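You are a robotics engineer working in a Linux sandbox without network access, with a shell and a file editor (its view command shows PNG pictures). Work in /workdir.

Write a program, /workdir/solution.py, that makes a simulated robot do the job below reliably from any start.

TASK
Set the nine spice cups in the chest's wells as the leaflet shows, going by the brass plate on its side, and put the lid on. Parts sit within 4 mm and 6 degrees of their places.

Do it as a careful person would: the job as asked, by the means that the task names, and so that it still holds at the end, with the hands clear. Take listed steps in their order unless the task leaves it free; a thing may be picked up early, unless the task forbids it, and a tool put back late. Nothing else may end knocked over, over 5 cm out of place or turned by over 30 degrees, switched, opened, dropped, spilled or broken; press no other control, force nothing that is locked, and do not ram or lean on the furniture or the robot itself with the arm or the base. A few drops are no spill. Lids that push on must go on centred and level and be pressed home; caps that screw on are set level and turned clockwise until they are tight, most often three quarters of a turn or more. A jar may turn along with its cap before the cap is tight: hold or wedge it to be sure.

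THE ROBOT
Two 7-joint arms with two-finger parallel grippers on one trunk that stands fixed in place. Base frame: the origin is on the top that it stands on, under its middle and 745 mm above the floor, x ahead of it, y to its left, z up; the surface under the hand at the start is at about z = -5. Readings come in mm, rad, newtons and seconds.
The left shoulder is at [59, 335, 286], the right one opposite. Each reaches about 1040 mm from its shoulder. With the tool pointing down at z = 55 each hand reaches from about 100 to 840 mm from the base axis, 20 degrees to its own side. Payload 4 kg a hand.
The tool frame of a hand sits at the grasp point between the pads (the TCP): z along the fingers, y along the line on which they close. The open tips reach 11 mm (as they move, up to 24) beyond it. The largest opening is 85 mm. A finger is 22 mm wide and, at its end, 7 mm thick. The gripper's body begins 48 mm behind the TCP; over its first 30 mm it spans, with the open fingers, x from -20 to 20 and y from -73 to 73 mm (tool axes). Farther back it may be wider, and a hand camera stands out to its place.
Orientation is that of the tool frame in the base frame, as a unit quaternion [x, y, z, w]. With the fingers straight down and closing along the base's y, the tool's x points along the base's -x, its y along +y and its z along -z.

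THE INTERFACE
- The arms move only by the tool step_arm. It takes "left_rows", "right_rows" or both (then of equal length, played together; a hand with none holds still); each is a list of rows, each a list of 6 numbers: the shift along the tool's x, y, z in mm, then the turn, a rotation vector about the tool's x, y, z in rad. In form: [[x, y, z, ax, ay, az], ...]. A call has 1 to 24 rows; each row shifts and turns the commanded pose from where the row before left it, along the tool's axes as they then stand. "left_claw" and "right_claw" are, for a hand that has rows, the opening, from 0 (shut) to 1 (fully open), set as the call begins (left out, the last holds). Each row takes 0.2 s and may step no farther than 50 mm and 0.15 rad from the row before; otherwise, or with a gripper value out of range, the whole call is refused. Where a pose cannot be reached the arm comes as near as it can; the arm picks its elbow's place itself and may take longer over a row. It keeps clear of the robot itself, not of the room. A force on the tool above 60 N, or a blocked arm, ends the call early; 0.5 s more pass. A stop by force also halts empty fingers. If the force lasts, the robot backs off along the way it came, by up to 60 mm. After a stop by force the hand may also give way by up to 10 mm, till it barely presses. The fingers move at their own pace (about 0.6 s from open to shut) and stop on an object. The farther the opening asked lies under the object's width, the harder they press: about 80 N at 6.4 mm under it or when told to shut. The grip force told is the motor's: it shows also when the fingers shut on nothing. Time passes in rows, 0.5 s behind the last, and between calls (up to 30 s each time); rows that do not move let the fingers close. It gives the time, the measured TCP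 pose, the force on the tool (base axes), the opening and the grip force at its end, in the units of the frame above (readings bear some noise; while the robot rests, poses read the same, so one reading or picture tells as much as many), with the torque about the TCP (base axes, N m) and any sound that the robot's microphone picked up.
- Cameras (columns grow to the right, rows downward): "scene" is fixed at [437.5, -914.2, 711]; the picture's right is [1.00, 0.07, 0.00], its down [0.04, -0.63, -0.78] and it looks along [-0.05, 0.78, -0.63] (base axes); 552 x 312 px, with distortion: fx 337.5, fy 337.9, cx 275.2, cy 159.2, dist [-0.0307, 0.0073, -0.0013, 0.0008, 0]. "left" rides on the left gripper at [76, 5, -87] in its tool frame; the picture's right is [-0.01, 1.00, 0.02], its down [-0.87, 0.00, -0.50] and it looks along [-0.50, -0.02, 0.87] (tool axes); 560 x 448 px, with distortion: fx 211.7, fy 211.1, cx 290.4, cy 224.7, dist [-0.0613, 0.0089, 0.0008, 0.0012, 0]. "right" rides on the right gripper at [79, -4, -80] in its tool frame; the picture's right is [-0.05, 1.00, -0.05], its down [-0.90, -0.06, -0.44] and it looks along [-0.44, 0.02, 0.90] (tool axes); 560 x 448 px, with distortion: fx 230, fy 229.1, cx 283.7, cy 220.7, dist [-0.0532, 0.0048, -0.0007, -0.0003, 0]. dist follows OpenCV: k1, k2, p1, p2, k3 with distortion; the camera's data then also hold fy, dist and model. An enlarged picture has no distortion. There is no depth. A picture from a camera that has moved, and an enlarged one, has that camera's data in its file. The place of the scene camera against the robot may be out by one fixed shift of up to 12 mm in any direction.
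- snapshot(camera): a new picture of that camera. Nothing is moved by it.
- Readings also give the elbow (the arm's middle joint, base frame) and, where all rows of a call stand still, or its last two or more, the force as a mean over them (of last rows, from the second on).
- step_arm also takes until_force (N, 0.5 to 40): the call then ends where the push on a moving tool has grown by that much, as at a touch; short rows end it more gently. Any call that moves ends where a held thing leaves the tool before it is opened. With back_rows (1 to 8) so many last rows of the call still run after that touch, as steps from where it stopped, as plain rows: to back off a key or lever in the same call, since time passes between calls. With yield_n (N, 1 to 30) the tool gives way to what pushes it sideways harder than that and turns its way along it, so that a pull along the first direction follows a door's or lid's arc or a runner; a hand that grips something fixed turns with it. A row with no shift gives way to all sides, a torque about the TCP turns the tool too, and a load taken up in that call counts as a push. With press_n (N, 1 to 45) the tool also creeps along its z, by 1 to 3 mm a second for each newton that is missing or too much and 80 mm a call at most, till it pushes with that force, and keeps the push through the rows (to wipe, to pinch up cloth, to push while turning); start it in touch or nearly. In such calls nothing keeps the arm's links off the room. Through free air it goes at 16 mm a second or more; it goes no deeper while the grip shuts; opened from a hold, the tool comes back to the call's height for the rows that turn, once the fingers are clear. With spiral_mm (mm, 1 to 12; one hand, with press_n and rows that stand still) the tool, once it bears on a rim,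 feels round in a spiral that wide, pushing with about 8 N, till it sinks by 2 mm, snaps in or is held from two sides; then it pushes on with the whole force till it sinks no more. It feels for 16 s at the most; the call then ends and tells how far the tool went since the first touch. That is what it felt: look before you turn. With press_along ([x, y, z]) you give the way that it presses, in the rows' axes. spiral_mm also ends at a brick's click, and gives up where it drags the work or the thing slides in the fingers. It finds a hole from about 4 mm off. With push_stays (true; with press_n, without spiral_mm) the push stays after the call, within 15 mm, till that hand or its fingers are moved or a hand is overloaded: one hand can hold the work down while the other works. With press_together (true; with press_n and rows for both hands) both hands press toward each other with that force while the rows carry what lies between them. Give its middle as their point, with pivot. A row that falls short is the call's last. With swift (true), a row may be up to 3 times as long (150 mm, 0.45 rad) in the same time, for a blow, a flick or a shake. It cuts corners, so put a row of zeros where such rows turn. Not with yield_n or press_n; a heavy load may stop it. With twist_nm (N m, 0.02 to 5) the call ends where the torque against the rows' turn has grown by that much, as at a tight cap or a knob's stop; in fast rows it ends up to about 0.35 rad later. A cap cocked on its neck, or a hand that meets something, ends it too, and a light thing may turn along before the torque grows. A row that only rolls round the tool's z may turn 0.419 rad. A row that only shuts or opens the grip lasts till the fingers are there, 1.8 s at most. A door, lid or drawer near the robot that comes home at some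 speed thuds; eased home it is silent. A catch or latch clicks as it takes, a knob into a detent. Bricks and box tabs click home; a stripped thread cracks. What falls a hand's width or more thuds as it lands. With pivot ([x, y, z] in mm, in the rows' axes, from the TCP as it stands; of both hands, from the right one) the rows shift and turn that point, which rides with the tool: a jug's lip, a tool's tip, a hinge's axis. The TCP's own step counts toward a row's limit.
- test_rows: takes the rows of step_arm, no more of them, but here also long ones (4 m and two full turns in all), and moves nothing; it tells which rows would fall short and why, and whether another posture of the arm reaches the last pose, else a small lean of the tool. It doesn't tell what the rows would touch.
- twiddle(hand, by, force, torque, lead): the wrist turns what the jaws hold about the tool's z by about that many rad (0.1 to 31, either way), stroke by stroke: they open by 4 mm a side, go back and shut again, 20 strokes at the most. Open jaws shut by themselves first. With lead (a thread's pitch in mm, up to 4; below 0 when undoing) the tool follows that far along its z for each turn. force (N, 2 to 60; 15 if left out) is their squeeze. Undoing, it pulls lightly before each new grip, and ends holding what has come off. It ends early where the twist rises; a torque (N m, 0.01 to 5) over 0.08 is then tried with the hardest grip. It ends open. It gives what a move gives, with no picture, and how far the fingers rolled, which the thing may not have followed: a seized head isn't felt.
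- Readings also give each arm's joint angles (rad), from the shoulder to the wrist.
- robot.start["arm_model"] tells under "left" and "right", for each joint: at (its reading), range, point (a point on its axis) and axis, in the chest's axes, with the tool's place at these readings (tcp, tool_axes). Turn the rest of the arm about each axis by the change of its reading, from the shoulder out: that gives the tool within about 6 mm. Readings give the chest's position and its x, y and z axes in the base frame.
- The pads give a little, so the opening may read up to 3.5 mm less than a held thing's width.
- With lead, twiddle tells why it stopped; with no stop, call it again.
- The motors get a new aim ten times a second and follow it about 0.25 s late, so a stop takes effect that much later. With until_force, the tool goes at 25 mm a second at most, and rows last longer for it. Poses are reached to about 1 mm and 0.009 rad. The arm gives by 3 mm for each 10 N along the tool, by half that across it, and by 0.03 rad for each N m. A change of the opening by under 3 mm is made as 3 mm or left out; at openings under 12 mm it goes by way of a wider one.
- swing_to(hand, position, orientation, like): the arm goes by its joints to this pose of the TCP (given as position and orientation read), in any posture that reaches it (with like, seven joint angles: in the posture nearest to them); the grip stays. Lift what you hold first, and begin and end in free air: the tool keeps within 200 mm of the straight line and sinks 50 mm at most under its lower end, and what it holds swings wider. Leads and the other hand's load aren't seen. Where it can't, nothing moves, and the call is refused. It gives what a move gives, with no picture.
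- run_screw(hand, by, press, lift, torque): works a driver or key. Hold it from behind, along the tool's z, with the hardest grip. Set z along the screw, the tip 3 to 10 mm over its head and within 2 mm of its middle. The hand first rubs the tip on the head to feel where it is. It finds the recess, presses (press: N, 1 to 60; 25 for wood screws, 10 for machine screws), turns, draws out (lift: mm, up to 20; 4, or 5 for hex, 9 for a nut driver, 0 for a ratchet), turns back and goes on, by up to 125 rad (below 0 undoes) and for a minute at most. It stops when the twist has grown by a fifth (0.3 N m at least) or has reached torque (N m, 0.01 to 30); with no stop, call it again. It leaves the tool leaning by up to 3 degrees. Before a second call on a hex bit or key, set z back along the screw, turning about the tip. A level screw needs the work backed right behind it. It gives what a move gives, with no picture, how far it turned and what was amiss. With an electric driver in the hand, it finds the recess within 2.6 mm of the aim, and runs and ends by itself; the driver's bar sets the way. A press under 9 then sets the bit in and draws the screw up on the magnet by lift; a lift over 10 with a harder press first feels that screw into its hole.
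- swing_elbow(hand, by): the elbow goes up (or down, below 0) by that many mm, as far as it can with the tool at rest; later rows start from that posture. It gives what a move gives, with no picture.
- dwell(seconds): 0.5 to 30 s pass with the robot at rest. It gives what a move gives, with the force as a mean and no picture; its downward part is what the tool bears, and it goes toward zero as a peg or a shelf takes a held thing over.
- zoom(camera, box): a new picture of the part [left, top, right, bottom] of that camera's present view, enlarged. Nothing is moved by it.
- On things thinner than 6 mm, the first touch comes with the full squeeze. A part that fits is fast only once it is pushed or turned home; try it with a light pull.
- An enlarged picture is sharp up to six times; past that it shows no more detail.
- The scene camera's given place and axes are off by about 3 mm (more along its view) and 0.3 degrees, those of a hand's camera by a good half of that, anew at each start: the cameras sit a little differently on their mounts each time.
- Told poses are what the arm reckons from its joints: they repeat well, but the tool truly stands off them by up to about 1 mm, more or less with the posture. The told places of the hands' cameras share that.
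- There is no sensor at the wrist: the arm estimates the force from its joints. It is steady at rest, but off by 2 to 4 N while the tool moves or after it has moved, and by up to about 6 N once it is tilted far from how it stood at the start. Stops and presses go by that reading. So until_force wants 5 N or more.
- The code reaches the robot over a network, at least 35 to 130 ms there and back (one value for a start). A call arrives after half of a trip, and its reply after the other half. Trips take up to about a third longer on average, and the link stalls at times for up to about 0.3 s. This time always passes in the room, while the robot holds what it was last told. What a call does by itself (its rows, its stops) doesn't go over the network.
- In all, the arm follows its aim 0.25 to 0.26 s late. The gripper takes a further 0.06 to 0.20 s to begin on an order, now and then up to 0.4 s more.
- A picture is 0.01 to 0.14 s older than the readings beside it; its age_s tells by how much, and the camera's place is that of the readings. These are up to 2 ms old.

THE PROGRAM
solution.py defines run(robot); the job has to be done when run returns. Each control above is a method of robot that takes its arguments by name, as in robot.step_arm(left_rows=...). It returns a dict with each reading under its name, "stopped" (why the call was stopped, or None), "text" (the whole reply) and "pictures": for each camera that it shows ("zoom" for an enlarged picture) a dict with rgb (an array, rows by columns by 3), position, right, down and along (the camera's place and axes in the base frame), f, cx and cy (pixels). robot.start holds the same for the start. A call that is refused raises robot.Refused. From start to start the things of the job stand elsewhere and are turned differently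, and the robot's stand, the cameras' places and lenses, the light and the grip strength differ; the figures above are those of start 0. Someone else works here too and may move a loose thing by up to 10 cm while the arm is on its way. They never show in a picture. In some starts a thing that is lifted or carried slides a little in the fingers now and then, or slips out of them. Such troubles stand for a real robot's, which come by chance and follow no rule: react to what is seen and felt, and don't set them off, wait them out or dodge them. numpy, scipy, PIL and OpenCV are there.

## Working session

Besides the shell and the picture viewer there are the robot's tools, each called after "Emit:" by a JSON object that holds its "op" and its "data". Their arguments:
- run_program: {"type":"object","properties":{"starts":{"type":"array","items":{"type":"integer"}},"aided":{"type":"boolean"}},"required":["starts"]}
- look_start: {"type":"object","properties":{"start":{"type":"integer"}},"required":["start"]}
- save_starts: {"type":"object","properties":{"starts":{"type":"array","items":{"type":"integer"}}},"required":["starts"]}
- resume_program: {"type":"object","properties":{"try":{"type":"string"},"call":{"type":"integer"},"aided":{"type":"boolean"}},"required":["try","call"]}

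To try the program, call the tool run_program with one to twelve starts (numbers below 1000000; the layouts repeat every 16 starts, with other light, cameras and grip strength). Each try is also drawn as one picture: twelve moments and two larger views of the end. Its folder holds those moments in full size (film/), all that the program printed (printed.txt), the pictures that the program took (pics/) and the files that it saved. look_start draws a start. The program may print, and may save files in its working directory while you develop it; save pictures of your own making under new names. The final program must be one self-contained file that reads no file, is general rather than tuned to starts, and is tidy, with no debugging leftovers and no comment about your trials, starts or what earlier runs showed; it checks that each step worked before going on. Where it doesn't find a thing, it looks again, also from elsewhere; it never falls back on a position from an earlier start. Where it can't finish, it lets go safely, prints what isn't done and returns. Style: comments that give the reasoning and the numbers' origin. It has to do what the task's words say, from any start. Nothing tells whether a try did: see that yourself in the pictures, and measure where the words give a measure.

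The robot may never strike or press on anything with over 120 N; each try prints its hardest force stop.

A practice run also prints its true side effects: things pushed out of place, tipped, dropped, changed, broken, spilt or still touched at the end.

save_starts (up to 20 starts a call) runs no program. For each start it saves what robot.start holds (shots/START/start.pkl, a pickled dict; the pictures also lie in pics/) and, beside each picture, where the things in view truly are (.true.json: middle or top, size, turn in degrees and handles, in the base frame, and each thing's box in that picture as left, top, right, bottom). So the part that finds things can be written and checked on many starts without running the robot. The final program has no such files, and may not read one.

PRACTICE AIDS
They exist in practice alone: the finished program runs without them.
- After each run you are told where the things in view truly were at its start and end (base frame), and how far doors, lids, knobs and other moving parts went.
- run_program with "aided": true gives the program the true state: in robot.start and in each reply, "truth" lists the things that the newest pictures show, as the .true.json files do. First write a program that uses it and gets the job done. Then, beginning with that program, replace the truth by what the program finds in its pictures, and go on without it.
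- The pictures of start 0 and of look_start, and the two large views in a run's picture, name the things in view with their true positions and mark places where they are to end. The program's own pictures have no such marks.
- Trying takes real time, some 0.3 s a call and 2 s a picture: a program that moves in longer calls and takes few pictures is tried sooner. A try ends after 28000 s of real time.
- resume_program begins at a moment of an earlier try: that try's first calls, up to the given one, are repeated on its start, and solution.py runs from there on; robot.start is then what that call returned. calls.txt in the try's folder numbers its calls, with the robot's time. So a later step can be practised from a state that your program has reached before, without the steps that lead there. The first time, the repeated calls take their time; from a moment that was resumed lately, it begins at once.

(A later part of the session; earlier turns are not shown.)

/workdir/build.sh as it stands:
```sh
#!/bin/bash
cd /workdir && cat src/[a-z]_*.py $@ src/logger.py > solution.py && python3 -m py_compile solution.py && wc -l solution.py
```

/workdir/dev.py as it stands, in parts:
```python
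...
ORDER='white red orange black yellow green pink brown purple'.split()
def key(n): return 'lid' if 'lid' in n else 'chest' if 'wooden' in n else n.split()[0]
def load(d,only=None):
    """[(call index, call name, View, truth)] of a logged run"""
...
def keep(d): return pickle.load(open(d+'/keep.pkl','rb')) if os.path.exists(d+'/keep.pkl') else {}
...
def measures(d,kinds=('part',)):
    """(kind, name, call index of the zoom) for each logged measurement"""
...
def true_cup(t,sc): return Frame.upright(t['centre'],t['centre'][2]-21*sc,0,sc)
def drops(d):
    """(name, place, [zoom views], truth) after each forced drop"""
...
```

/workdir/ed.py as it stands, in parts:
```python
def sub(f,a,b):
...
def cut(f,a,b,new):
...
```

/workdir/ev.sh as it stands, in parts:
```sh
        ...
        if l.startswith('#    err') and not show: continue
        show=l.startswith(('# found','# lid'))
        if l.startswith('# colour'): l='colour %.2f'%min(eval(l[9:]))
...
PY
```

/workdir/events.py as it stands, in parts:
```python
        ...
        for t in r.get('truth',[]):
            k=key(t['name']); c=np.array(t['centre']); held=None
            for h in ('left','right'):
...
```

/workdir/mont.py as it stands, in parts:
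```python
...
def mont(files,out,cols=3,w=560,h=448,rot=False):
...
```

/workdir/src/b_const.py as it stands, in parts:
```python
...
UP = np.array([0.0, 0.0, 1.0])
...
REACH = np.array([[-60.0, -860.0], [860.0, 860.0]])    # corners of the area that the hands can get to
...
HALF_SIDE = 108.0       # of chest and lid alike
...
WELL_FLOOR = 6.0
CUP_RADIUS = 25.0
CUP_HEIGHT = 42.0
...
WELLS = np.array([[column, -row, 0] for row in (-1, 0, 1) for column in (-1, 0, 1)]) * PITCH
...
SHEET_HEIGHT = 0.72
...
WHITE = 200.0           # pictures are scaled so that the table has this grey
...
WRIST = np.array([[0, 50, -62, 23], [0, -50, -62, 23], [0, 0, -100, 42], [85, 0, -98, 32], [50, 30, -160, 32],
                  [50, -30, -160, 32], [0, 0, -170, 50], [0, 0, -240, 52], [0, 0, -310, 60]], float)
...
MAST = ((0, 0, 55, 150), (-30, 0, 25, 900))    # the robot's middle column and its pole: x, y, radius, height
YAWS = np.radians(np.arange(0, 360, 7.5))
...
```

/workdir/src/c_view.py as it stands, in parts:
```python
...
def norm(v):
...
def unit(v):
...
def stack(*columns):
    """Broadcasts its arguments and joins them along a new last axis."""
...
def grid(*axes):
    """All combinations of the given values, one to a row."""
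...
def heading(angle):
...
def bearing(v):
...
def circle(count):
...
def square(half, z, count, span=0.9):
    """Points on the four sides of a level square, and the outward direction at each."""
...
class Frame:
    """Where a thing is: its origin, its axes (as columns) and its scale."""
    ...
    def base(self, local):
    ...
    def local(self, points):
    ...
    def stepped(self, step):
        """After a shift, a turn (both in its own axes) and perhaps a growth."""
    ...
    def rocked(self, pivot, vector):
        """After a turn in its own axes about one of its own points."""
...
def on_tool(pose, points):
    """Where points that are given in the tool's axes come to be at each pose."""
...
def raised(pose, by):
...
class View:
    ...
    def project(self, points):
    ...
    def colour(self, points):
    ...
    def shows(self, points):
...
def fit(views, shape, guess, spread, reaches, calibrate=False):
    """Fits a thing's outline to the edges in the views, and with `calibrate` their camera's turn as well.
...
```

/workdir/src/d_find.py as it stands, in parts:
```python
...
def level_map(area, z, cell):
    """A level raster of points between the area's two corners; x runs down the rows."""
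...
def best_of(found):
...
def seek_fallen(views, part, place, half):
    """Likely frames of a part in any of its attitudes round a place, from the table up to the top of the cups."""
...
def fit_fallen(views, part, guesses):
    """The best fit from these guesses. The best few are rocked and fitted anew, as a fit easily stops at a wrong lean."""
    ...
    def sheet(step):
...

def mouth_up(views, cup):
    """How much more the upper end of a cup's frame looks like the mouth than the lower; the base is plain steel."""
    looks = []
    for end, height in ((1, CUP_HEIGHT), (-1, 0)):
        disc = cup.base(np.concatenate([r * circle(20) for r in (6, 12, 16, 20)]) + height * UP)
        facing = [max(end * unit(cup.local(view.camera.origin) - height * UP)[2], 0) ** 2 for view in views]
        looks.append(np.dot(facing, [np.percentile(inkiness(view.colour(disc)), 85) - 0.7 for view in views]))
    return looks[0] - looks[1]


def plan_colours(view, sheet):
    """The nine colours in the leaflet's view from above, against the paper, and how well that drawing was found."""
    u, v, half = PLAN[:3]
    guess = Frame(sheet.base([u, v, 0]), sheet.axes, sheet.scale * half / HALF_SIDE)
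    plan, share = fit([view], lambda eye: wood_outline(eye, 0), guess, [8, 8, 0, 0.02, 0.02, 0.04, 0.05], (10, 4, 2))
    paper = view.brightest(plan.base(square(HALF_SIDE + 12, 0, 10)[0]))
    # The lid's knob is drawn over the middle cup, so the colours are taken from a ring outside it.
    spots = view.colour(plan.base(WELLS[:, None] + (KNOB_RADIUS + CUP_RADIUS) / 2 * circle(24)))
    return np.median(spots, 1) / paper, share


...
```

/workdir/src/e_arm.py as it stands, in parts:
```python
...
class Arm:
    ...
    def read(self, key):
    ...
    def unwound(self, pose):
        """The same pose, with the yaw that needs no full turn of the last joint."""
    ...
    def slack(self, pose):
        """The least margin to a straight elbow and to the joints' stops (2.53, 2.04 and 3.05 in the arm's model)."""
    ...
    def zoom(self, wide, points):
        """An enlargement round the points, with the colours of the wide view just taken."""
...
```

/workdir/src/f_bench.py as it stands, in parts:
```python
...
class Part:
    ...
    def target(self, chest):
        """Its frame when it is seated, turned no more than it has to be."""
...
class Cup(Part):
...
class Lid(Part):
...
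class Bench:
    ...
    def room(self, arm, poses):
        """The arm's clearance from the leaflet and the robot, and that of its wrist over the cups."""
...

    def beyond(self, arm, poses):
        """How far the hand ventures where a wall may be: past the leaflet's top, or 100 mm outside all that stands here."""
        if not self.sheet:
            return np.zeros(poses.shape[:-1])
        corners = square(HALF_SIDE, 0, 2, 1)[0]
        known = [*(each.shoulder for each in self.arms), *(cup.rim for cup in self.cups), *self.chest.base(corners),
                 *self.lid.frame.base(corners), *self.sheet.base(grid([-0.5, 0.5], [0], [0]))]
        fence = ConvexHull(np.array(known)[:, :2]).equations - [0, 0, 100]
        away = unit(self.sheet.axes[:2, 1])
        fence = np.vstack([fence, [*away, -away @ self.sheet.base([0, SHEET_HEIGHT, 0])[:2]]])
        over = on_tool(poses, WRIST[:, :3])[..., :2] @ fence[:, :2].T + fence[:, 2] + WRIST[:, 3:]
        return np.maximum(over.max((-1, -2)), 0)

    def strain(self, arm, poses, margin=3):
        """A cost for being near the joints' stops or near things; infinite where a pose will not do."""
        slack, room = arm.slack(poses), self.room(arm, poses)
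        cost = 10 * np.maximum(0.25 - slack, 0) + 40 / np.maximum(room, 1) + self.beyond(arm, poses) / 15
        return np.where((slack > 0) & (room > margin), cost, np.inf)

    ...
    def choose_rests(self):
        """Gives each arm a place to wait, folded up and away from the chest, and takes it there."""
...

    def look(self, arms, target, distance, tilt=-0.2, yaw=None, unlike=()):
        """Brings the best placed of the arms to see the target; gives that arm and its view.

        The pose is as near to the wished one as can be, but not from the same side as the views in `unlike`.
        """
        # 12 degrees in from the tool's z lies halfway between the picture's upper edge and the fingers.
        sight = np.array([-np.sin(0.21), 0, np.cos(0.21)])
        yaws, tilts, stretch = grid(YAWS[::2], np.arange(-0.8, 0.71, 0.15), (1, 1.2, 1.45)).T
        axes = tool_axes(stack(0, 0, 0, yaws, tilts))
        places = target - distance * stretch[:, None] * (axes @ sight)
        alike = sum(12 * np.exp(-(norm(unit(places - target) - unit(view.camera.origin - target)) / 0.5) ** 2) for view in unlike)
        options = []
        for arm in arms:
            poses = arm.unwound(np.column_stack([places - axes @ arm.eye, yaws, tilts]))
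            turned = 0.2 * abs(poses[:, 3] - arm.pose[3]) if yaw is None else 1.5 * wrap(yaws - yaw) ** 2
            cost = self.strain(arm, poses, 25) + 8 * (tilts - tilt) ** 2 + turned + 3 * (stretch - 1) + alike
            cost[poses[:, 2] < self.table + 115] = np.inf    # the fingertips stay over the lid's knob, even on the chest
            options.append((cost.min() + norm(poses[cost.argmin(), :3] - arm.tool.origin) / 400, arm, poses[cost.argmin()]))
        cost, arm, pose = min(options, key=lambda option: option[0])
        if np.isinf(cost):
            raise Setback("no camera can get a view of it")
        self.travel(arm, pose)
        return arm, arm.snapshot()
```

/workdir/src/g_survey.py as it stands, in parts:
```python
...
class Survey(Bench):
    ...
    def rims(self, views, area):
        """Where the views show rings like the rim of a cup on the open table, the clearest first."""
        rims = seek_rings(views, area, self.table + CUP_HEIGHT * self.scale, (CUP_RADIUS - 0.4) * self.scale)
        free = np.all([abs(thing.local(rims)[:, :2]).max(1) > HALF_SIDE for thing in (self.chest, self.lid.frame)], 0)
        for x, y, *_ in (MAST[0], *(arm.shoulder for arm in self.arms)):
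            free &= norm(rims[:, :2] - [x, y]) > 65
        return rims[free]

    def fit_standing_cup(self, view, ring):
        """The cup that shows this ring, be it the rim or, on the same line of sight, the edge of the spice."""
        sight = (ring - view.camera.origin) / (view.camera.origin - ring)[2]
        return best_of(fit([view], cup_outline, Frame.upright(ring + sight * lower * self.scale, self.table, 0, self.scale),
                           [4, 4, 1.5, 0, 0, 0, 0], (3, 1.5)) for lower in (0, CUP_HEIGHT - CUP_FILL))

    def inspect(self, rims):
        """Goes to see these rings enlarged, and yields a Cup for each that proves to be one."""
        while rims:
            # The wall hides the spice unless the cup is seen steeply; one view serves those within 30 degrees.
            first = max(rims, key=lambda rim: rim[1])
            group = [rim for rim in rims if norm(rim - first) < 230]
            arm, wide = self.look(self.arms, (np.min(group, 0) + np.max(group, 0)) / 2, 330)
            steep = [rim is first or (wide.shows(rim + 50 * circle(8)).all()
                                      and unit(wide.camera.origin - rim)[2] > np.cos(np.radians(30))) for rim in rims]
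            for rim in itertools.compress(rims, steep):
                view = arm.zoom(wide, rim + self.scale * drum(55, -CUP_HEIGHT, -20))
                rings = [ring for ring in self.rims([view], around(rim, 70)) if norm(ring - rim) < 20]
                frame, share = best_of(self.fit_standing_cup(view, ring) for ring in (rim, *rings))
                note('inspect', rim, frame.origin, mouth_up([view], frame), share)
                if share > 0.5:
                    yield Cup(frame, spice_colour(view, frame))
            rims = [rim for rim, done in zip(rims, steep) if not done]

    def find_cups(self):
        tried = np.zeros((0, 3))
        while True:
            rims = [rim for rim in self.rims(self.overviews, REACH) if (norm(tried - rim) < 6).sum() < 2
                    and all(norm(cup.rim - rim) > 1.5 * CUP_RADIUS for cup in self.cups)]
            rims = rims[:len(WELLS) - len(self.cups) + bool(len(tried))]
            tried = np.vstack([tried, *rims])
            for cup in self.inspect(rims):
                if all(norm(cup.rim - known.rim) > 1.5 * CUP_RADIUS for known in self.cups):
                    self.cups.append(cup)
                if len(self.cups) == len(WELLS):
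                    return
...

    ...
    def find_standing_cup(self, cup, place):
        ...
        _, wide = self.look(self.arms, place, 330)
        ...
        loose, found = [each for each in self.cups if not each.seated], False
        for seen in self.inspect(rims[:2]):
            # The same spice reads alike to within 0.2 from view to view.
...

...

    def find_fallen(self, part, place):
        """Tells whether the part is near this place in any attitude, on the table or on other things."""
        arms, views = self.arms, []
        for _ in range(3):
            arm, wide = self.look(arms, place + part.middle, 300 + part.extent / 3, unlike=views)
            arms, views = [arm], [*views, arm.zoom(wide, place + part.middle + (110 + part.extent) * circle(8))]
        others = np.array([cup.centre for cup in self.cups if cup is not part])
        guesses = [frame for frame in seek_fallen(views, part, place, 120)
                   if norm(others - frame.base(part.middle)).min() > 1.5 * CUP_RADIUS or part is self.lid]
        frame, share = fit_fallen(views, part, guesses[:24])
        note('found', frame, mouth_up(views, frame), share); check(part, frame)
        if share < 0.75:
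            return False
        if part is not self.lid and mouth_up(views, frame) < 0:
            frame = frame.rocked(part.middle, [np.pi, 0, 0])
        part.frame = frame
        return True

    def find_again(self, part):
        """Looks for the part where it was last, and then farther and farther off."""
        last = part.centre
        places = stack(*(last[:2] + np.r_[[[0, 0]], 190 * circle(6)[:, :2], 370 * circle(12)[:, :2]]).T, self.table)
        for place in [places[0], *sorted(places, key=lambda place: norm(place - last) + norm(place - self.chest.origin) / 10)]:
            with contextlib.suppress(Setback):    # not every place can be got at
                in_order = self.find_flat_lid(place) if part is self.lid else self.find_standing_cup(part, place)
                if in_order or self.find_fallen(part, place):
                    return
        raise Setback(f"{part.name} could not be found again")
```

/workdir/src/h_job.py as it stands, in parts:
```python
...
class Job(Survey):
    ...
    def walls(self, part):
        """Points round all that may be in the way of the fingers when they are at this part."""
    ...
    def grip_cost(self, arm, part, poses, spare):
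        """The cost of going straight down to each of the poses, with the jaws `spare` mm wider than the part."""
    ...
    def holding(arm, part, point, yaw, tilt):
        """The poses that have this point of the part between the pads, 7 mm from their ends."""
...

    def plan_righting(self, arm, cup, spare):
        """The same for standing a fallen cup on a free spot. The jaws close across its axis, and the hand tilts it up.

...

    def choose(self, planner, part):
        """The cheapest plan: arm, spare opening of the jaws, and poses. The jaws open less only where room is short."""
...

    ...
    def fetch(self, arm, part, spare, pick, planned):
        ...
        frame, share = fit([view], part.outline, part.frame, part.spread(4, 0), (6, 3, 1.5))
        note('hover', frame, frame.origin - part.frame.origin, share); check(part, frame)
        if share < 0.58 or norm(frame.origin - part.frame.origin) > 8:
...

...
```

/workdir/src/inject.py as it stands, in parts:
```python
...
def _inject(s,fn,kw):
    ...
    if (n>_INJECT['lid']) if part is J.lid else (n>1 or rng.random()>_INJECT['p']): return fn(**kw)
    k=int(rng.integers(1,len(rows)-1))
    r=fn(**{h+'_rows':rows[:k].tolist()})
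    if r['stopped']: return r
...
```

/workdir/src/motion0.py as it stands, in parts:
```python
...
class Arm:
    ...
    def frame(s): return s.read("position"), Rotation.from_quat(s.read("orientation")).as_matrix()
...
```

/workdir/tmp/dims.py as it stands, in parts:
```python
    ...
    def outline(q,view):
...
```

```bash
cd /workdir && sed -i "s/k=key(t\['name'\]); c=np.array(t\['centre'\]); held=None/k=key(t['name']); c=np.array(t['centre']); held=None; T.setdefault(k,t)/" events.py && ./ev.sh 013_start22 | grep -v -E 'plan|hover|SETBACK it slipped' ; cat >> dev.py <<'EOF'
def note(*a): pass
def check(*a): pass
def mock(d,call):
    """Job with the true state at this call"""
    log=pickle.load(open(d+'/log.pkl','rb')); K=keep(d); T={}
    class R: start=log[0][2]
    J=Job(R)
    for n,kw,r in log[:call+1]:
        if isinstance(r,dict):
            T.update({key(t['name']):t for t in r.get('truth',[])})
            if 'clock' in r: J.arms[0].readings.update(r)
    J.table,J.scale=K['table'],K['scale']; J.chest,J.sheet,J.lid=Frame(*K['chest']),Frame(*K['sheet']),Lid(Frame(*K['lid']))
    for k,n in enumerate(ORDER):
        c=Cup(true_cup(T[n],J.scale),K['cups'][k][1]); c.spot=K['cups'][k][0]; c.seat=WELLS[k]+WELL_FLOOR*UP; c.name=n
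        c.seated=norm(c.frame.origin-J.chest.base(c.seat))<5; J.cups.append(c)
    tr=J.travel; J.travel=lambda *a:None; J.choose_rests(); J.travel=tr
    return J,T
def founds(d):
    """(call, name, views, truth) of each fallen search"""
    txt=open(d+'/log.txt').read()
    for kind,name,k in measures(d,('found',)):
        z=[int(x) for x in re.findall(r'\n(\d+) zoom',txt) if int(x)<=k][-3:]
        L={x[0]:x for x in load(d,(z[0],k))}
        yield k,name,[L[i][2] for i in z],L[k][3]
EOF
cat > tmp/t.py <<'EOF'
from dev import *
d='runs/013_start24'; ims=[]
for k,name,views,T in founds(d):
    if k>160: break
    J,T=mock(d,k); cup=J.cups[0]; t=T[name]
    f,s=best_of(fit(views,cup.silhouette,Frame(np.array(t['centre'])-cup.middle*J.scale,np.eye(3),J.scale).rocked(cup.middle,np.radians(t['tilt'])*w),[1,1,1,.1,.1,0,0],(4,2,1.5)) for w in circle(24))
    for v in views:
        c=v.project(f.base(cup.middle)); ims.append(cv2.getRectSubPix(np.clip(v.rgb[:,:,::-1],0,255).astype(np.uint8),(150,150),tuple(c)))
cup.frame=f; print(f.axes[:,2],J.sheet.base(grid([-.5,.5],[0],[0])))
for arm in J.arms:
    axis=f.axes[:,2]
    for y in (0,np.pi):
        tl=np.radians(np.arange(-55,31,5)); p=J.holding(arm,cup,cup.centre,bearing(axis)+y,tl)
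        print(arm.name,y,arm.slack(p),arm.slack(raised(p,66)),J.room(arm,p).round(),sep='\n')
mont.mont(ims,'tmp/a.png',9,220,220)
EOF
python3 - < tmp/t.py
```

```text
== 013_start22
54 > white [198,71,12] yaw -36 tilt 0
61 inspect [421,212,32] [421,212,-10] 0.57 0.0
65 inspect [197,72,32] [199,71,-12] -0.23 0.76
65 colour 0.02
75 > white [200,71,79] yaw -35 tilt 0
76 > white [496,-110,78] yaw -36 tilt 0
100 > red [428,172,12] yaw 83 tilt 0
106 inspect [427,172,32] [427,172,-8.61] 0.58 0.99
106 colour 0.02
109 inspect [267,-25,32] [267,-25,-10] 0.03 0.0
117 > red [428,172,78] yaw 83 tilt 0
118 > red [433,-117,78] yaw 83 tilt 1
144 > orange [130,174,12] yaw -13 tilt 0
150 inspect [128,173,32] [130,173,-9.51] 0.52 0.97
150 colour 0.03
153 inspect [240,-24,32] [240,-26,-10] 0.05 0.23
161 > orange [130,174,79] yaw -13 tilt 1
162 > orange [366,-126,77] yaw -16 tilt 0
234 > green [348,240,54] yaw -61 tilt 0
240 inspect [353,248,32] [347,238,-9.91] 0.32 0.41
241 inspect [397,232,32] [399,248,-10] -0.13 0.19
250 found [[347,240,33] yaw -0.0 lean 1.0] 0.66 0.92
250 err green [-0.5,-0.1,0.7] yaw  tilt 0.0
258 > green [349,241,121] yaw -62 tilt 1
259 > green [360,-61,77] yaw -40 tilt 1
310 > brown [321,149,12] yaw -27 tilt 0
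316 inspect [320,149,32] [321,148,-9.18] 0.29 0.89
316 colour 0.02
317 inspect [496,233,32] [496,233,-10] 0.21 0.0
325 > brown [322,150,78] yaw -28 tilt 0
326 > brown [419,14,78] yaw -28 tilt 0
348 > purple [434,168,12] yaw 174 tilt 0
354 inspect [432,166,32] [433,165,-8.75] 0.28 0.75
354 colour 0.08
355 inspect [568,112,32] [572,114,-11] 0.06 0.42
363 > purple [435,168,78] yaw 174 tilt 0
364 > purple [351,4.0,78] yaw -126 tilt 0
393 > lid [418,-107,51] yaw 94 tilt 13
396 lid [[432,-53,-14] yaw 0.6 lean 0.0] 0.28
396 err lid [14,53,-35] yaw -3.4 tilt 13
407 found [[419,-100,21] yaw 3.7 lean 13] 1.01 0.89
407 err lid [-0.4,-0.2,-0.5] yaw -0.3 tilt 13
416 > lid [417,-114,116] yaw 93 tilt 0
417 > lid [426,-53,86] yaw 97 tilt 0
[-0.87  0.5  -0.  ] [[ 529.2   -28.47   -7.98]
 [ 489.71 -456.58   -7.98]]
left
0
[ 0.28  0.32  0.37  0.44  0.51  0.59  0.68  0.71  0.65  0.6   0.54  0.47  0.4   0.33  0.24  0.12 -0.1  -0.15]
[ 0.25  0.3   0.37  0.44  0.53  0.61  0.71  0.69  0.63  0.58  0.52  0.45  0.38  0.3   0.21  0.09 -0.15 -0.19]
[  3.   8.  13.  17.  16.  15.  14.  13.   9.   4.  -0.  -5. -11. -27. -32. -32. -33. -42.]
left
3.141592653589793
[-0.43 -0.37 -0.31 -0.24 -0.17 -0.17 -0.17 -0.17 -0.17 -0.17 -0.17 -0.17 -0.17 -0.17 -0.17 -0.17 -0.17 -0.17]
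[-0.51 -0.45 -0.39 -0.32 -0.26 -0.19 -0.17 -0.17 -0.17 -0.17 -0.17 -0.17 -0.17 -0.17 -0.17 -0.17 -0.17 -0.17]
[-60. -56. -52. -52. -50. -42. -33. -15.  -6.   0.   7.   9.  10.  11.  12.  13.  14.   4.]
right
0
[0.53 0.53 0.53 0.53 0.53 0.52 0.51 0.49 0.47 0.45 0.42 0.39 0.36 0.32 0.27 0.22 0.17 0.09]
[0.54 0.54 0.54 0.53 0.52 0.51 0.49 0.47 0.45 0.43 0.4  0.37 0.33 0.29 0.25 0.2  0.14 0.07]
[-25. -19. -15.  -4.   8.  15.  14.  13.   9.   4.  -0.  -5. -11. -27. -32. -32. -33. -42.]
right
3.141592653589793
[-0.15 -0.15 -0.15 -0.15 -0.01  0.09  0.17  0.22  0.27  0.32  0.36  0.39  0.42  0.44  0.46  0.48  0.5   0.52]
[-0.15 -0.15 -0.15 -0.15 -0.04  0.07  0.14  0.2   0.25  0.29  0.33  0.37  0.4   0.43  0.45  0.47  0.49  0.51]
[-60. -60. -60. -53. -50. -42. -33. -15.  -6.   0.   7.   9.  10.  11.  12.  13.  14.   4.]
```

View /workdir/tmp/a.png

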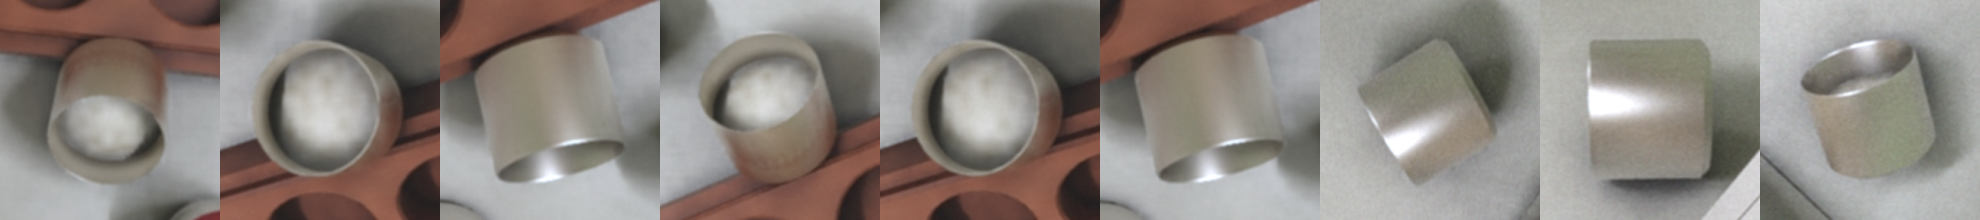

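```bash
cd /workdir && cat > tmp/t.py <<'EOF'
from dev import *
d='runs/013_start24'
J,T=mock(d,157); cup=J.cups[0]; t=T['white']
for sg in (1,-1):
  cup.frame=Frame(np.array(t['centre'])-cup.middle*J.scale,np.eye(3),J.scale).rocked(cup.middle,np.pi/2*np.cross(UP,sg*np.array([-.87,.5,0])))
  axis=cup.frame.axes[:,2]; print(axis)
  for arm in J.arms:
    t0=time.time(); print(J.plan_righting(arm,cup,16),time.time()-t0)
    for y in (0,np.pi):
        tl=np.radians(np.arange(-55,31,5)); p=J.holding(arm,cup,cup.centre,bearing(axis)+y,tl)
        print(arm.name,round(y),J.grip_cost(arm,cup,p,16).round())
for arm in J.arms:
    print([round(J.grip_cost(arm,cup,J.holding(arm,cup,cup.spot+30*UP,YAWS[::2],x),8).min(),1).item() for x in np.radians(np.arange(-70,41,5))])
EOF
python3 - < tmp/t.py
```

```text
[-0.87  0.5  -0.01]
(np.float64(19.969228976371195), array([569.36,  33.39,  26.87,   2.62,  -0.79]), array([565.21,  39.07,  33.24,   5.24,   0.44])) 0.3066287040710449
left 0 [15.  9.  7.  6.  6.  6.  6.  5.  7. inf inf inf inf inf inf inf inf inf]
left 3 [inf inf inf inf inf inf inf inf inf inf inf inf inf inf inf inf inf inf]
(np.float64(20.76401233290843), array([572.45,  31.61,  29.37,   5.76,   0.44]), array([558.98,  34.43,  30.73,   3.14,  -0.79])) 0.287921667098999
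right 0 [inf inf inf inf inf  6.  6.  5.  7. inf inf inf inf inf inf inf inf inf]
right 3 [inf inf inf inf inf inf inf inf inf inf  7.  6.  6.  5.  5.  5.  6. 10.]
[ 0.87 -0.5  -0.01]
(inf, None, None) 0.22812438011169434
left 0 [inf inf inf inf inf inf inf inf inf inf inf inf inf inf inf inf inf inf]
left 3 [15.  9.  7.  6.  6.  6.  6.  5.  7. inf inf inf inf inf inf inf inf inf]
(inf, None, None) 0.29183530807495117
right 0 [inf inf inf inf inf inf inf inf inf inf  7.  6.  6.  5.  5.  5.  6. 10.]
right 3 [inf inf inf inf inf  6.  6.  5.  7. inf inf inf inf inf inf inf inf inf]
[inf, inf, inf, 9.6, 7.2, 6.1, 5.3, 4.8, 4.2, 3.9, 4.0, 4.3, 3.2, 2.4, 2.1, 2.2, 3.0, 4.0, 5.4, 7.1, 8.6, inf, inf]
[inf, inf, inf, 9.9, 9.6, 9.2, 8.8, 8.5, 5.8, 4.0, 4.0, 4.3, 3.2, 2.4, 1.8, 2.1, 2.4, 3.1, 3.4, 4.4, 7.1, inf, inf]
```

```bash
cd /workdir && cat > tmp/t.py <<'EOF'
from ed import *
cut('f_bench.py','    def beyond(self','    def strain','''    def outside(self, points):
        """How far the points lie outside the polygon round all that is known to stand on the table."""
        corners = square(HALF_SIDE, 0, 2, 1)[0]
        known = [*(arm.shoulder for arm in self.arms), *(place for cup in self.cups for place in (cup.spot, cup.rim)),
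                 *self.chest.base(corners), *self.lid.frame.base(corners), *self.sheet.base(grid([-0.5, 0.5], [0], [0]))]
        sides = ConvexHull(np.array(known)[:, :2]).equations
        return (points[..., :2] @ sides[:, :2].T + sides[:, 2]).max(-1)

    def uncovered(self, points):
        """Which of the points are not over the chest, the lid or the robot's feet."""
        free = np.all([abs(thing.local(points)[:, :2]).max(1) > HALF_SIDE for thing in (self.chest, self.lid.frame)], 0)
        for x, y, *_ in (MAST[0], *(arm.shoulder for arm in self.arms)):
            free &= norm(points[:, :2] - [x, y]) > 65
        return free

    def beyond(self, arm, poses):
        """How far the hand ventures where a wall may be: past the leaflet's top, or 100 mm outside all that stands here."""
        if not self.sheet:
            return np.zeros(poses.shape[:-1])
        middles = on_tool(poses, WRIST[:, :3])
        past = (middles - self.sheet.base([0, SHEET_HEIGHT, 0]))[..., :2] @ unit(self.sheet.axes[:2, 1])
        return np.maximum((np.maximum(past, self.outside(middles) - 100) + WRIST[:, 3]).max(-1), 0)

''')
cut('g_survey.py','''        free = np.all([abs(thing''','''    def fit_standing_cup''','''        return rims[self.uncovered(rims)]

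''')
cut('h_job.py','''    def plan_righting''','''    def choose(''','''    def free_spots(self, arm, cup):
        """The three places on the table, not far from the cup's well, where this arm has the most room."""
        spots = level_map(REACH, self.table, 30).reshape(-1, 3)
        spots = spots[self.uncovered(spots) & (self.outside(spots) < 0)]
        above = arm.unwound(stack(*(spots + 150 * UP).T, bearing(arm.shoulder - spots), 0))
        room = norm(spots[:, None, :2] - self.walls(cup)[:, :2]).min(1), self.room(arm, above), 250 * arm.slack(above)
        return spots[np.argsort(norm(spots - self.chest.base(cup.seat)) / 10 - np.min(room, 0))[:3]]

    def plan_righting(self, arm, cup, spare):
        """The same for standing a fallen cup on a free spot. The jaws close across its axis, and the hand tilts it up."""
        axis = cup.frame.axes[:, 2]
        yaws, tilts = grid(bearing(axis) + YAWS[::2], np.radians(np.arange(-55, 31, 5))).T
        picks = self.holding(arm, cup, cup.centre + 10 * axis * axis[2], yaws, tilts)
        pick_cost = self.grip_cost(arm, cup, picks, spare)
        across = abs(heading(yaws + np.pi / 2) @ axis) < 0.1
        lean = np.arctan2(heading(yaws) @ axis, axis[2])
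        spots = self.free_spots(arm, cup)[:, None] + 30 * UP

        @functools.cache
        def settings(degrees):
            poses = self.holding(arm, cup, spots, YAWS[::2], np.radians(degrees)).reshape(-1, 5)
            return poses, self.grip_cost(arm, cup, poses, 8)

        # With 20 degrees of lean left, a cup settles by itself. The hand tilts by a quarter turn at the most;
        # where that is not enough, the cup is first laid on its side.
        options = [(np.inf, None, None)]
        for k, left in itertools.product(np.flatnonzero(across & (pick_cost < np.inf)), np.radians([0, 20, 90, 110])):
            places, cost = settings(round(np.degrees(tilts[k] + lean[k] - np.clip(lean[k], -left, left))))
            cost = cost + pick_cost[k] + 0.3 * abs(places[:, 3] - picks[k, 3]) + 15 * left
            options.append((cost.min(), picks[k], places[cost.argmin()]))
        return min(options, key=lambda option: option[0])

''')
cut('d_find.py','def mouth_up','def plan_colours','''def mouth_up(views, cup):
    """Whether the mouth is at the upper end of the frame, going by the end that shows best: the base is plain steel."""
    ends = [(view, height) for view in views for height in (0, CUP_HEIGHT)]
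    view, height = max(ends, key=lambda end: unit(cup.local(end[0].camera.origin) - end[1] * UP)[2] * (end[1] - CUP_HEIGHT / 2))
    disc = np.concatenate([r * circle(24) for r in range(4, 20, 3)])
    light = np.log(view.colour(cup.base(disc + height * UP)).mean(1) / WHITE + 0.02)
    plane = disc + UP
    rough = np.std(light - plane @ np.linalg.lstsq(plane, light, rcond=None)[0])
    note('mouth', height, unit(cup.local(view.camera.origin) - height * UP)[2], rough, light.mean())
    return (rough > 0.08 or light.mean() < -1.2) == (height > 0)


''')
sub('g_survey.py',"frame.origin, mouth_up([view], frame), share","frame.origin, share")
sub('g_survey.py',"frame, mouth_up(views, frame), share","frame, share")
sub('g_survey.py',"and mouth_up(views, frame) < 0","and not mouth_up(views, frame)")
sub('g_survey.py',"def inspect(self, rims):","def inspect(self, rims, least):")
sub('g_survey.py',"for each that proves to be one.","for each that shows at `least` that share of one's outline.")
sub('g_survey.py',"                if share > 0.5:\n","                if share > least and mouth_up([view], frame):\n")
sub('g_survey.py',"self.inspect(rims):","self.inspect(rims, 0.5):")
sub('g_survey.py',"self.inspect(rims[:2]):","self.inspect(rims[:2], 0.65):")
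sub('inject.py',"    k=int(rng.integers(1,len(rows)-1))\n","""    f=arm.tool; good=[]
    for k,row in enumerate(rows):
        f=f.stepped(row); p=f.base([0,0,12]); dd=min(norm((c.rim-p)[:2]) for c in J.cups if c is not part)
        if k and (part is J.lid or 20<dd<44 or (abs(J.chest.local(p)[:2]).max()<125 and dd>20)): good.append(k)
    k=int(rng.choice(good)) if good else 1
""")
EOF
python3 - < tmp/t.py; sed -i 's/p=0.8/p=1.0/' src/inject.py; ./build.sh src/inject.py; cat > tmp/t.py <<'EOF'
from dev import *
import dev
R=[]
dev.note=lambda *a: R.append(a[1:]+(cur,))
for d in sorted(glob.glob('runs/01[0-3]_*')):
    if not os.path.exists(d+'/log.pkl'): continue
    txt=open(d+'/log.txt').read(); L={x[0]:x for x in load(d,(0,80))}
    for m in re.finditer(r'\n(\d+) zoom[^\n]*\n(?: +>[^\n]*\n)*# inspect (\[.*?\]) (\[.*?\])',txt):
        if int(m[1]) not in L: continue
        _,_,v,T=L[int(m[1])]; o=np.array(eval(m[3])); sc=T['chest']['size'][0]/216
        e,cur=min((norm(o[:2]-T[n]['centre'][:2]),n) for n in ORDER if n in T)
        if e<4: mouth_up([v],Frame(o,np.eye(3),sc))
for n in ORDER:
    a=np.array([r[2:4] for r in R if r[-1]==n]); print(n,np.sort(a[:,0])[:5],a[:,1].min().round(2),a[:,1].max().round(2))
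R.clear()
for d in sorted(glob.glob('runs/011_start1[456]')):
    K=keep(d)
    for name,place,views,Ts in drops(d):
      T=Ts[-1]; sc=K['scale']
      for name in ORDER:
        t=T[name]
        if t['tilt']<4 or not all(v.shows(np.array(t['centre'])+30*circle(4)).all() for v in views): continue
        f,s=best_of(fit(views,Cup.silhouette,Frame(np.array(t['centre'])-Cup.middle*sc,np.eye(3),sc).rocked(Cup.middle,np.radians(t['tilt'])*w),[1,1,1,.1,.1,0,0],(4,2,1.5)) for w in circle(16))
        cur=name; ok=mouth_up(views,f); print(name,t['tilt'],round(s,2),np.round(R[-1][:4],2),ok)
EOF
python3 - < tmp/t.py
```

```text
1588 solution.py
white [0.14 0.18 0.18 0.19 0.2 ] -0.4 -0.08
red [0.11 0.11 0.15 0.17 0.17] -1.04 -0.74
orange [0.14 0.18 0.18 0.19 0.2 ] -0.81 -0.47
black [0.05 0.08 0.09 0.1  0.11] -1.55 -1.02
yellow [0.13 0.18 0.2  0.2  0.21] -0.73 -0.26
green [0.13 0.13 0.15 0.16 0.17] -1.07 -0.51
pink [0.19 0.21 0.23 0.23 0.23] -0.52 -0.11
brown [0.12 0.17 0.18 0.19 0.19] -1.18 -0.82
purple [0.1  0.1  0.12 0.19 0.2 ] -1.36 -0.88
black 75 0.86 [ 0.   -0.28  0.11 -1.21] False
black 75 0.86 [42.    0.48  0.31 -1.02] True
pink 90 0.94 [42.    0.6   0.06 -0.28] False
black 180 0.88 [ 0.   -0.97  0.01  0.02] True
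green 37 0.96 [42.    0.77  0.2  -0.92] True
brown 31 0.94 [42.    0.85  0.19 -1.2 ] True
yellow 90 0.9 [ 0.   -0.3   0.13 -0.89] False
green 29 0.99 [42.    0.85  0.24 -1.07] True
yellow 90 0.87 [42.    0.06  0.1  -0.49] True
pink 180 0.84 [ 0.   -0.94  0.01 -0.46] True
green 35 0.92 [42.    0.91  0.24 -1.21] True
brown 33 0.95 [42.    0.78  0.21 -1.31] True
yellow 90 0.82 [ 0.   -0.25  0.1  -0.83] False
pink 180 0.94 [ 0.   -0.99  0.01 -0.34] True
green 90 0.89 [ 0.   -0.01  0.14 -0.55] False
green 130 0.95 [ 0.   -0.68  0.01 -0.49] True
```

```bash
cd /workdir && cat > tmp/t.py <<'EOF'
from ed import *
cut('d_find.py','def mouth_up','def plan_colours','''def mouth_up(view, cup):
    """Whether the mouth is at the upper end of the frame. Of the end that shows, a base shades evenly and a mouth doesn't."""
    upper = cup.local(view.camera.origin)[2] > CUP_HEIGHT / 2
    disc = np.concatenate([r * circle(24) for r in range(3, 19, 3)])
    light = np.log(view.colour(cup.base(disc + upper * CUP_HEIGHT * UP)).mean(1) / WHITE + 0.02)
    plane = disc + UP
    rough = np.percentile(abs(light - plane @ np.linalg.lstsq(plane, light, rcond=None)[0]), 75)
    note('mouth', unit(cup.local(view.camera.origin) - upper * CUP_HEIGHT * UP)[2], 10 * rough, light.mean())
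    return (rough > 0.04 or light.mean() < -1.2) == upper


''')
sub('g_survey.py','mouth_up([view], frame)','mouth_up(view, frame)')
sub('f_bench.py','yaw=None, unlike=()):','yaw=None, dislike=lambda ways: 0):')
sub('f_bench.py','''as can be, but not from the same side as the views in `unlike`.''','''as can be; `dislike` adds a cost for directions from the target.''')
cut('f_bench.py','        alike = sum(','        options = []\n        for arm in arms:\n            poses = arm.unwound(np.column','')
sub('f_bench.py','+ alike','+ dislike(-axes @ sight)')
cut('g_survey.py','    def find_fallen','    def find_again','''    def find_fallen(self, part, place):
        """Tells whether the part is near this place in any attitude, on the table or on other things."""
        def seen_before(ways):
            return sum(12 * np.exp(-4 * norm(ways - unit(view.camera.origin - place)) ** 2) for view in views)

        arms, views = self.arms, []
        for _ in range(3):
            arm, wide = self.look(arms, place + part.middle, 300 + part.extent / 3, dislike=seen_before)
            arms, views = [arm], [*views, arm.zoom(wide, place + part.middle + (110 + part.extent) * circle(8))]
        others = np.array([cup.centre for cup in self.cups if cup is not part])
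        guesses = [frame for frame in seek_fallen(views, part, place, 120)
                   if norm(others - frame.base(part.middle)).min() > 1.5 * CUP_RADIUS or part is self.lid]
        frame, share = fit_fallen(views, part, guesses[:24])
        note('found', frame, share); check(part, frame)
        if share < 0.75:
            return False
        part.frame = frame
        if part is not self.lid:
            _, wide = self.look(arms, part.centre, 280, dislike=lambda ways: -40 * abs(ways @ frame.axes[:, 2]))
            view = arm.zoom(wide, part.centre + 50 * circle(8))
            part.frame, _ = fit_fallen([*views, view], part, [frame])
            if not mouth_up(view, part.frame):
                part.frame = part.frame.rocked(part.middle, [np.pi, 0, 0])
            note('final', part.frame, _); check(part, part.frame)
        return True

''')
EOF
python3 - < tmp/t.py; sed -i "s/('# found','# lid')/('# found','# lid','# final')/" ev.sh; ./build.sh src/inject.py
```

```text
1594 solution.py
```

Emit:
{"op": "run_program", "data": {"starts": [24,25,26,28], "aided": true}}

```text
start 24: the program ran to its end; ended at 773 s after 461 calls; force stops 0; side effects: none; picture: runs/014_start24/film.png
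truly, at the start (base frame, mm): wooden spice chest middle [297.0, -256.0, 7.0], turned -2.0 degrees; yellow turmeric cup middle [341.0, 3.0, 14.0], turned -74.0 degrees; red chilli powder cup middle [280.0, -70.0, 14.0], turned -113.0 degrees; black mustard seed cup middle [149.0, -42.0, 14.0], turned -155.0 degrees; brown cumin cup middle [69.0, 156.0, 14.0], turned -70.0 degrees; white urad dal cup middle [568.0, 34.0, 14.0], turned 50.0 degrees; green cardamom cup middle [236.0, 41.0, 14.0], turned -157.0 degrees; orange masoor dal cup middle [449.0, 10.0, 14.0], turned 168.0 degrees; pink rock salt cup middle [357.0, 95.0, 14.0], turned 11.0 degrees; purple dried kokum cup middle [424.0, -63.0, 14.0], turned -104.0 degrees; spice chest lid middle [282.0, -569.0, 22.0], turned -100.0 degrees; leaflet middle [605.0, -252.0, 128.0], turned -95.0 degrees
truly, at the end (base frame, mm): wooden spice chest middle [297.0, -256.0, 7.0], turned -2.0 degrees; yellow turmeric cup middle [341.0, 3.0, 14.0], turned -74.0 degrees; red chilli powder cup middle [280.0, -64.0, 14.0], turned -113.0 degrees; black mustard seed cup middle [149.0, -42.0, 14.0], turned -155.0 degrees; brown cumin cup middle [69.0, 156.0, 14.0], turned -70.0 degrees; white urad dal cup middle [375.0, -75.0, 18.0], turned 22.0 degrees; green cardamom cup middle [236.0, 41.0, 14.0], turned -157.0 degrees; orange masoor dal cup middle [449.0, 10.0, 14.0], turned 168.0 degrees; pink rock salt cup middle [357.0, 95.0, 14.0], turned 11.0 degrees; purple dried kokum cup middle [424.0, -63.0, 14.0], turned -104.0 degrees; spice chest lid middle [282.0, -569.0, 22.0], turned -100.0 degrees; leaflet middle [605.0, -252.0, 128.0], turned -95.0 degrees
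survey t=96.0 chest [-0.1  1.5 -0.4] yaw -0.3 cups [0.5 0.5 0.7 1.1 1.  0.5 0.9 0.9 1.1]
Trouble with cup 1: it slipped out of the fingers.
Trouble with cup 1: it is no longer where it was.
Stopped: cup 1 could not be found again.
Not done: 9 of the cups are not in their wells, and the lid is not on.

start 25: the program ran to its end; ended at 1148 s after 832 calls; force stops 0; side effects: none; picture: runs/014_start25/film.png
truly, at the start (base frame, mm): wooden spice chest middle [381.0, 193.0, 7.0], turned 69.0 degrees; yellow turmeric cup middle [438.0, 384.0, 14.0], turned -83.0 degrees; red chilli powder cup middle [515.0, 343.0, 14.0], turned -82.0 degrees; black mustard seed cup middle [450.0, 610.0, 14.0], turned 8.0 degrees; brown cumin cup middle [422.0, 496.0, 14.0], turned 165.0 degrees; white urad dal cup middle [342.0, 437.0, 14.0], turned 98.0 degrees; green cardamom cup middle [191.0, 600.0, 14.0], turned 77.0 degrees; orange masoor dal cup middle [201.0, 245.0, 14.0], turned -90.0 degrees; pink rock salt cup middle [281.0, 564.0, 14.0], turned 14.0 degrees; purple dried kokum cup middle [234.0, 396.0, 14.0], turned 135.0 degrees; spice chest lid middle [280.0, -89.0, 23.0], turned -73.0 degrees; leaflet middle [669.0, 223.0, 116.0], turned -101.0 degrees
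truly, at the end (base frame, mm): wooden spice chest middle [382.0, 193.0, 7.0], turned 69.0 degrees; yellow turmeric cup middle [382.0, 193.0, 20.0], turned -36.0 degrees; red chilli powder cup middle [321.0, 216.0, 20.0], turned -104.0 degrees; black mustard seed cup middle [360.0, 134.0, 20.0], turned 99.0 degrees; brown cumin cup middle [442.0, 171.0, 20.0], turned -150.0 degrees; white urad dal cup middle [299.0, 156.0, 20.0], turned 151.0 degrees; green cardamom cup middle [404.0, 253.0, 20.0], turned -140.0 degrees; orange masoor dal cup middle [344.0, 275.0, 20.0], turned -136.0 degrees; pink rock salt cup middle [420.0, 111.0, 20.0], turned 40.0 degrees; purple dried kokum cup middle [464.0, 230.0, 20.0], turned 70.0 degrees; spice chest lid middle [382.0, 192.0, 43.0], turned -111.0 degrees
survey t=96.2 chest [-0.3  1.  -0.5] yaw -0.1 cups [1.1 0.7 1.4 0.5 1.1 0.7 1.3 0.4 1.1]
Trouble with cup 1: it slipped out of the fingers.
Trouble with cup 2: it slipped out of the fingers.
Trouble with cup 3: it slipped out of the fingers.
Trouble with cup 4: it slipped out of the fingers.
Trouble with cup 5: it slipped out of the fingers.
Trouble with cup 6: it slipped out of the fingers.
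Trouble with cup 7: it slipped out of the fingers.
Trouble with cup 8: it slipped out of the fingers.
Trouble with cup 9: it slipped out of the fingers.
Trouble with the lid: it slipped out of the fingers.
Trouble with the lid: it slipped out of the fingers.
The nine cups are in their wells and the lid is on.

start 26: the program ran to its end; ended at 873 s after 565 calls; force stops 0; side effects: none; picture: runs/014_start26/film.png
truly, at the start (base frame, mm): wooden spice chest middle [360.0, -91.0, 14.0], turned -89.0 degrees; yellow turmeric cup middle [570.0, 168.0, 21.0], turned 131.0 degrees; red chilli powder cup middle [273.0, 206.0, 21.0], turned 172.0 degrees; black mustard seed cup middle [447.0, 80.0, 21.0], turned -149.0 degrees; brown cumin cup middle [120.0, 66.0, 21.0], turned 18.0 degrees; white urad dal cup middle [308.0, 71.0, 21.0], turned -156.0 degrees; green cardamom cup middle [322.0, 299.0, 21.0], turned -113.0 degrees; orange masoor dal cup middle [414.0, 332.0, 21.0], turned 54.0 degrees; pink rock salt cup middle [57.0, 201.0, 21.0], turned -20.0 degrees; purple dried kokum cup middle [416.0, 215.0, 21.0], turned -70.0 degrees; spice chest lid middle [340.0, -399.0, 29.0], turned 143.0 degrees; leaflet middle [646.0, -150.0, 136.0], turned -88.0 degrees
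truly, at the end (base frame, mm): wooden spice chest middle [361.0, -91.0, 14.0], turned -89.0 degrees; red chilli powder cup middle [426.0, -89.0, 27.0], turned -157.0 degrees; black mustard seed cup middle [476.0, 155.0, 25.0], turned 162.0 degrees; brown cumin cup middle [120.0, 66.0, 21.0], turned 18.0 degrees; white urad dal cup middle [425.0, -26.0, 27.0], turned -155.0 degrees; green cardamom cup middle [322.0, 299.0, 21.0], turned -113.0 degrees; orange masoor dal cup middle [426.0, -155.0, 27.0], turned 40.0 degrees; pink rock salt cup middle [57.0, 201.0, 21.0], turned -20.0 degrees; purple dried kokum cup middle [417.0, 227.0, 21.0], turned -69.0 degrees; spice chest lid middle [340.0, -399.0, 29.0], turned 143.0 degrees
survey t=75.7 chest [ 1.2  0.3 -1.7] yaw -0.1 cups [1.7 0.2 0.4 1.  0.7 0.2 0.5 0.3 1. ]
Trouble with cup 1: it slipped out of the fingers.
Trouble with cup 2: it slipped out of the fingers.
Trouble with cup 3: it slipped out of the fingers.
Trouble with cup 4: it slipped out of the fingers.
Stopped: cup 4 could not be found again.
Not done: 6 of the cups are not in their wells, and the lid is not on.

start 28: the program ran to its end; ended at 901 s after 678 calls; force stops 0; side effects: none; picture: runs/014_start28/film.png
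truly, at the start (base frame, mm): wooden spice chest middle [371.0, -117.0, 7.0], turned -96.0 degrees; yellow turmeric cup middle [635.0, 56.0, 15.0], turned 63.0 degrees; red chilli powder cup middle [207.0, 82.0, 15.0], turned -48.0 degrees; black mustard seed cup middle [346.0, 109.0, 15.0], turned 23.0 degrees; brown cumin cup middle [307.0, 370.0, 15.0], turned 63.0 degrees; white urad dal cup middle [433.0, 91.0, 15.0], turned 152.0 degrees; green cardamom cup middle [390.0, 214.0, 15.0], turned 75.0 degrees; orange masoor dal cup middle [310.0, 177.0, 15.0], turned -82.0 degrees; pink rock salt cup middle [314.0, 256.0, 15.0], turned -75.0 degrees; purple dried kokum cup middle [520.0, 43.0, 15.0], turned -80.0 degrees; spice chest lid middle [371.0, -422.0, 23.0], turned -8.0 degrees; leaflet middle [668.0, -244.0, 123.0], turned -98.0 degrees
truly, at the end (base frame, mm): wooden spice chest middle [372.0, -116.0, 7.0], turned -95.0 degrees; yellow turmeric cup middle [372.0, -116.0, 21.0], turned 47.0 degrees; red chilli powder cup middle [439.0, -121.0, 21.0], turned -46.0 degrees; black mustard seed cup middle [379.0, -50.0, 21.0], turned 20.0 degrees; brown cumin cup middle [306.0, -110.0, 21.0], turned 87.0 degrees; white urad dal cup middle [444.0, -57.0, 21.0], turned 150.0 degrees; green cardamom cup middle [366.0, -182.0, 21.0], turned 75.0 degrees; orange masoor dal cup middle [433.0, -190.0, 21.0], turned -58.0 degrees; pink rock salt cup middle [313.0, -44.0, 21.0], turned -68.0 degrees; purple dried kokum cup middle [301.0, -176.0, 21.0], turned 34.0 degrees; spice chest lid middle [373.0, -117.0, 45.0], turned -5.0 degrees
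survey t=63.2 chest [0.2 0.2 0.1] yaw 0.5 cups [0.7 0.4 0.3 1.  0.1 0.7 1.  0.9 1.2]
Trouble with cup 1: it slipped out of the fingers.
Trouble with cup 2: it slipped out of the fingers.
Trouble with cup 3: it slipped out of the fingers.
Trouble with cup 4: it slipped out of the fingers.
Trouble with cup 5: it slipped out of the fingers.
Trouble with cup 6: it slipped out of the fingers.
Trouble with cup 7: it slipped out of the fingers.
Trouble with cup 8: it slipped out of the fingers.
Trouble with cup 9: it slipped out of the fingers.
Trouble with the lid: it slipped out of the fingers.
The nine cups are in their wells and the lid is on.
```

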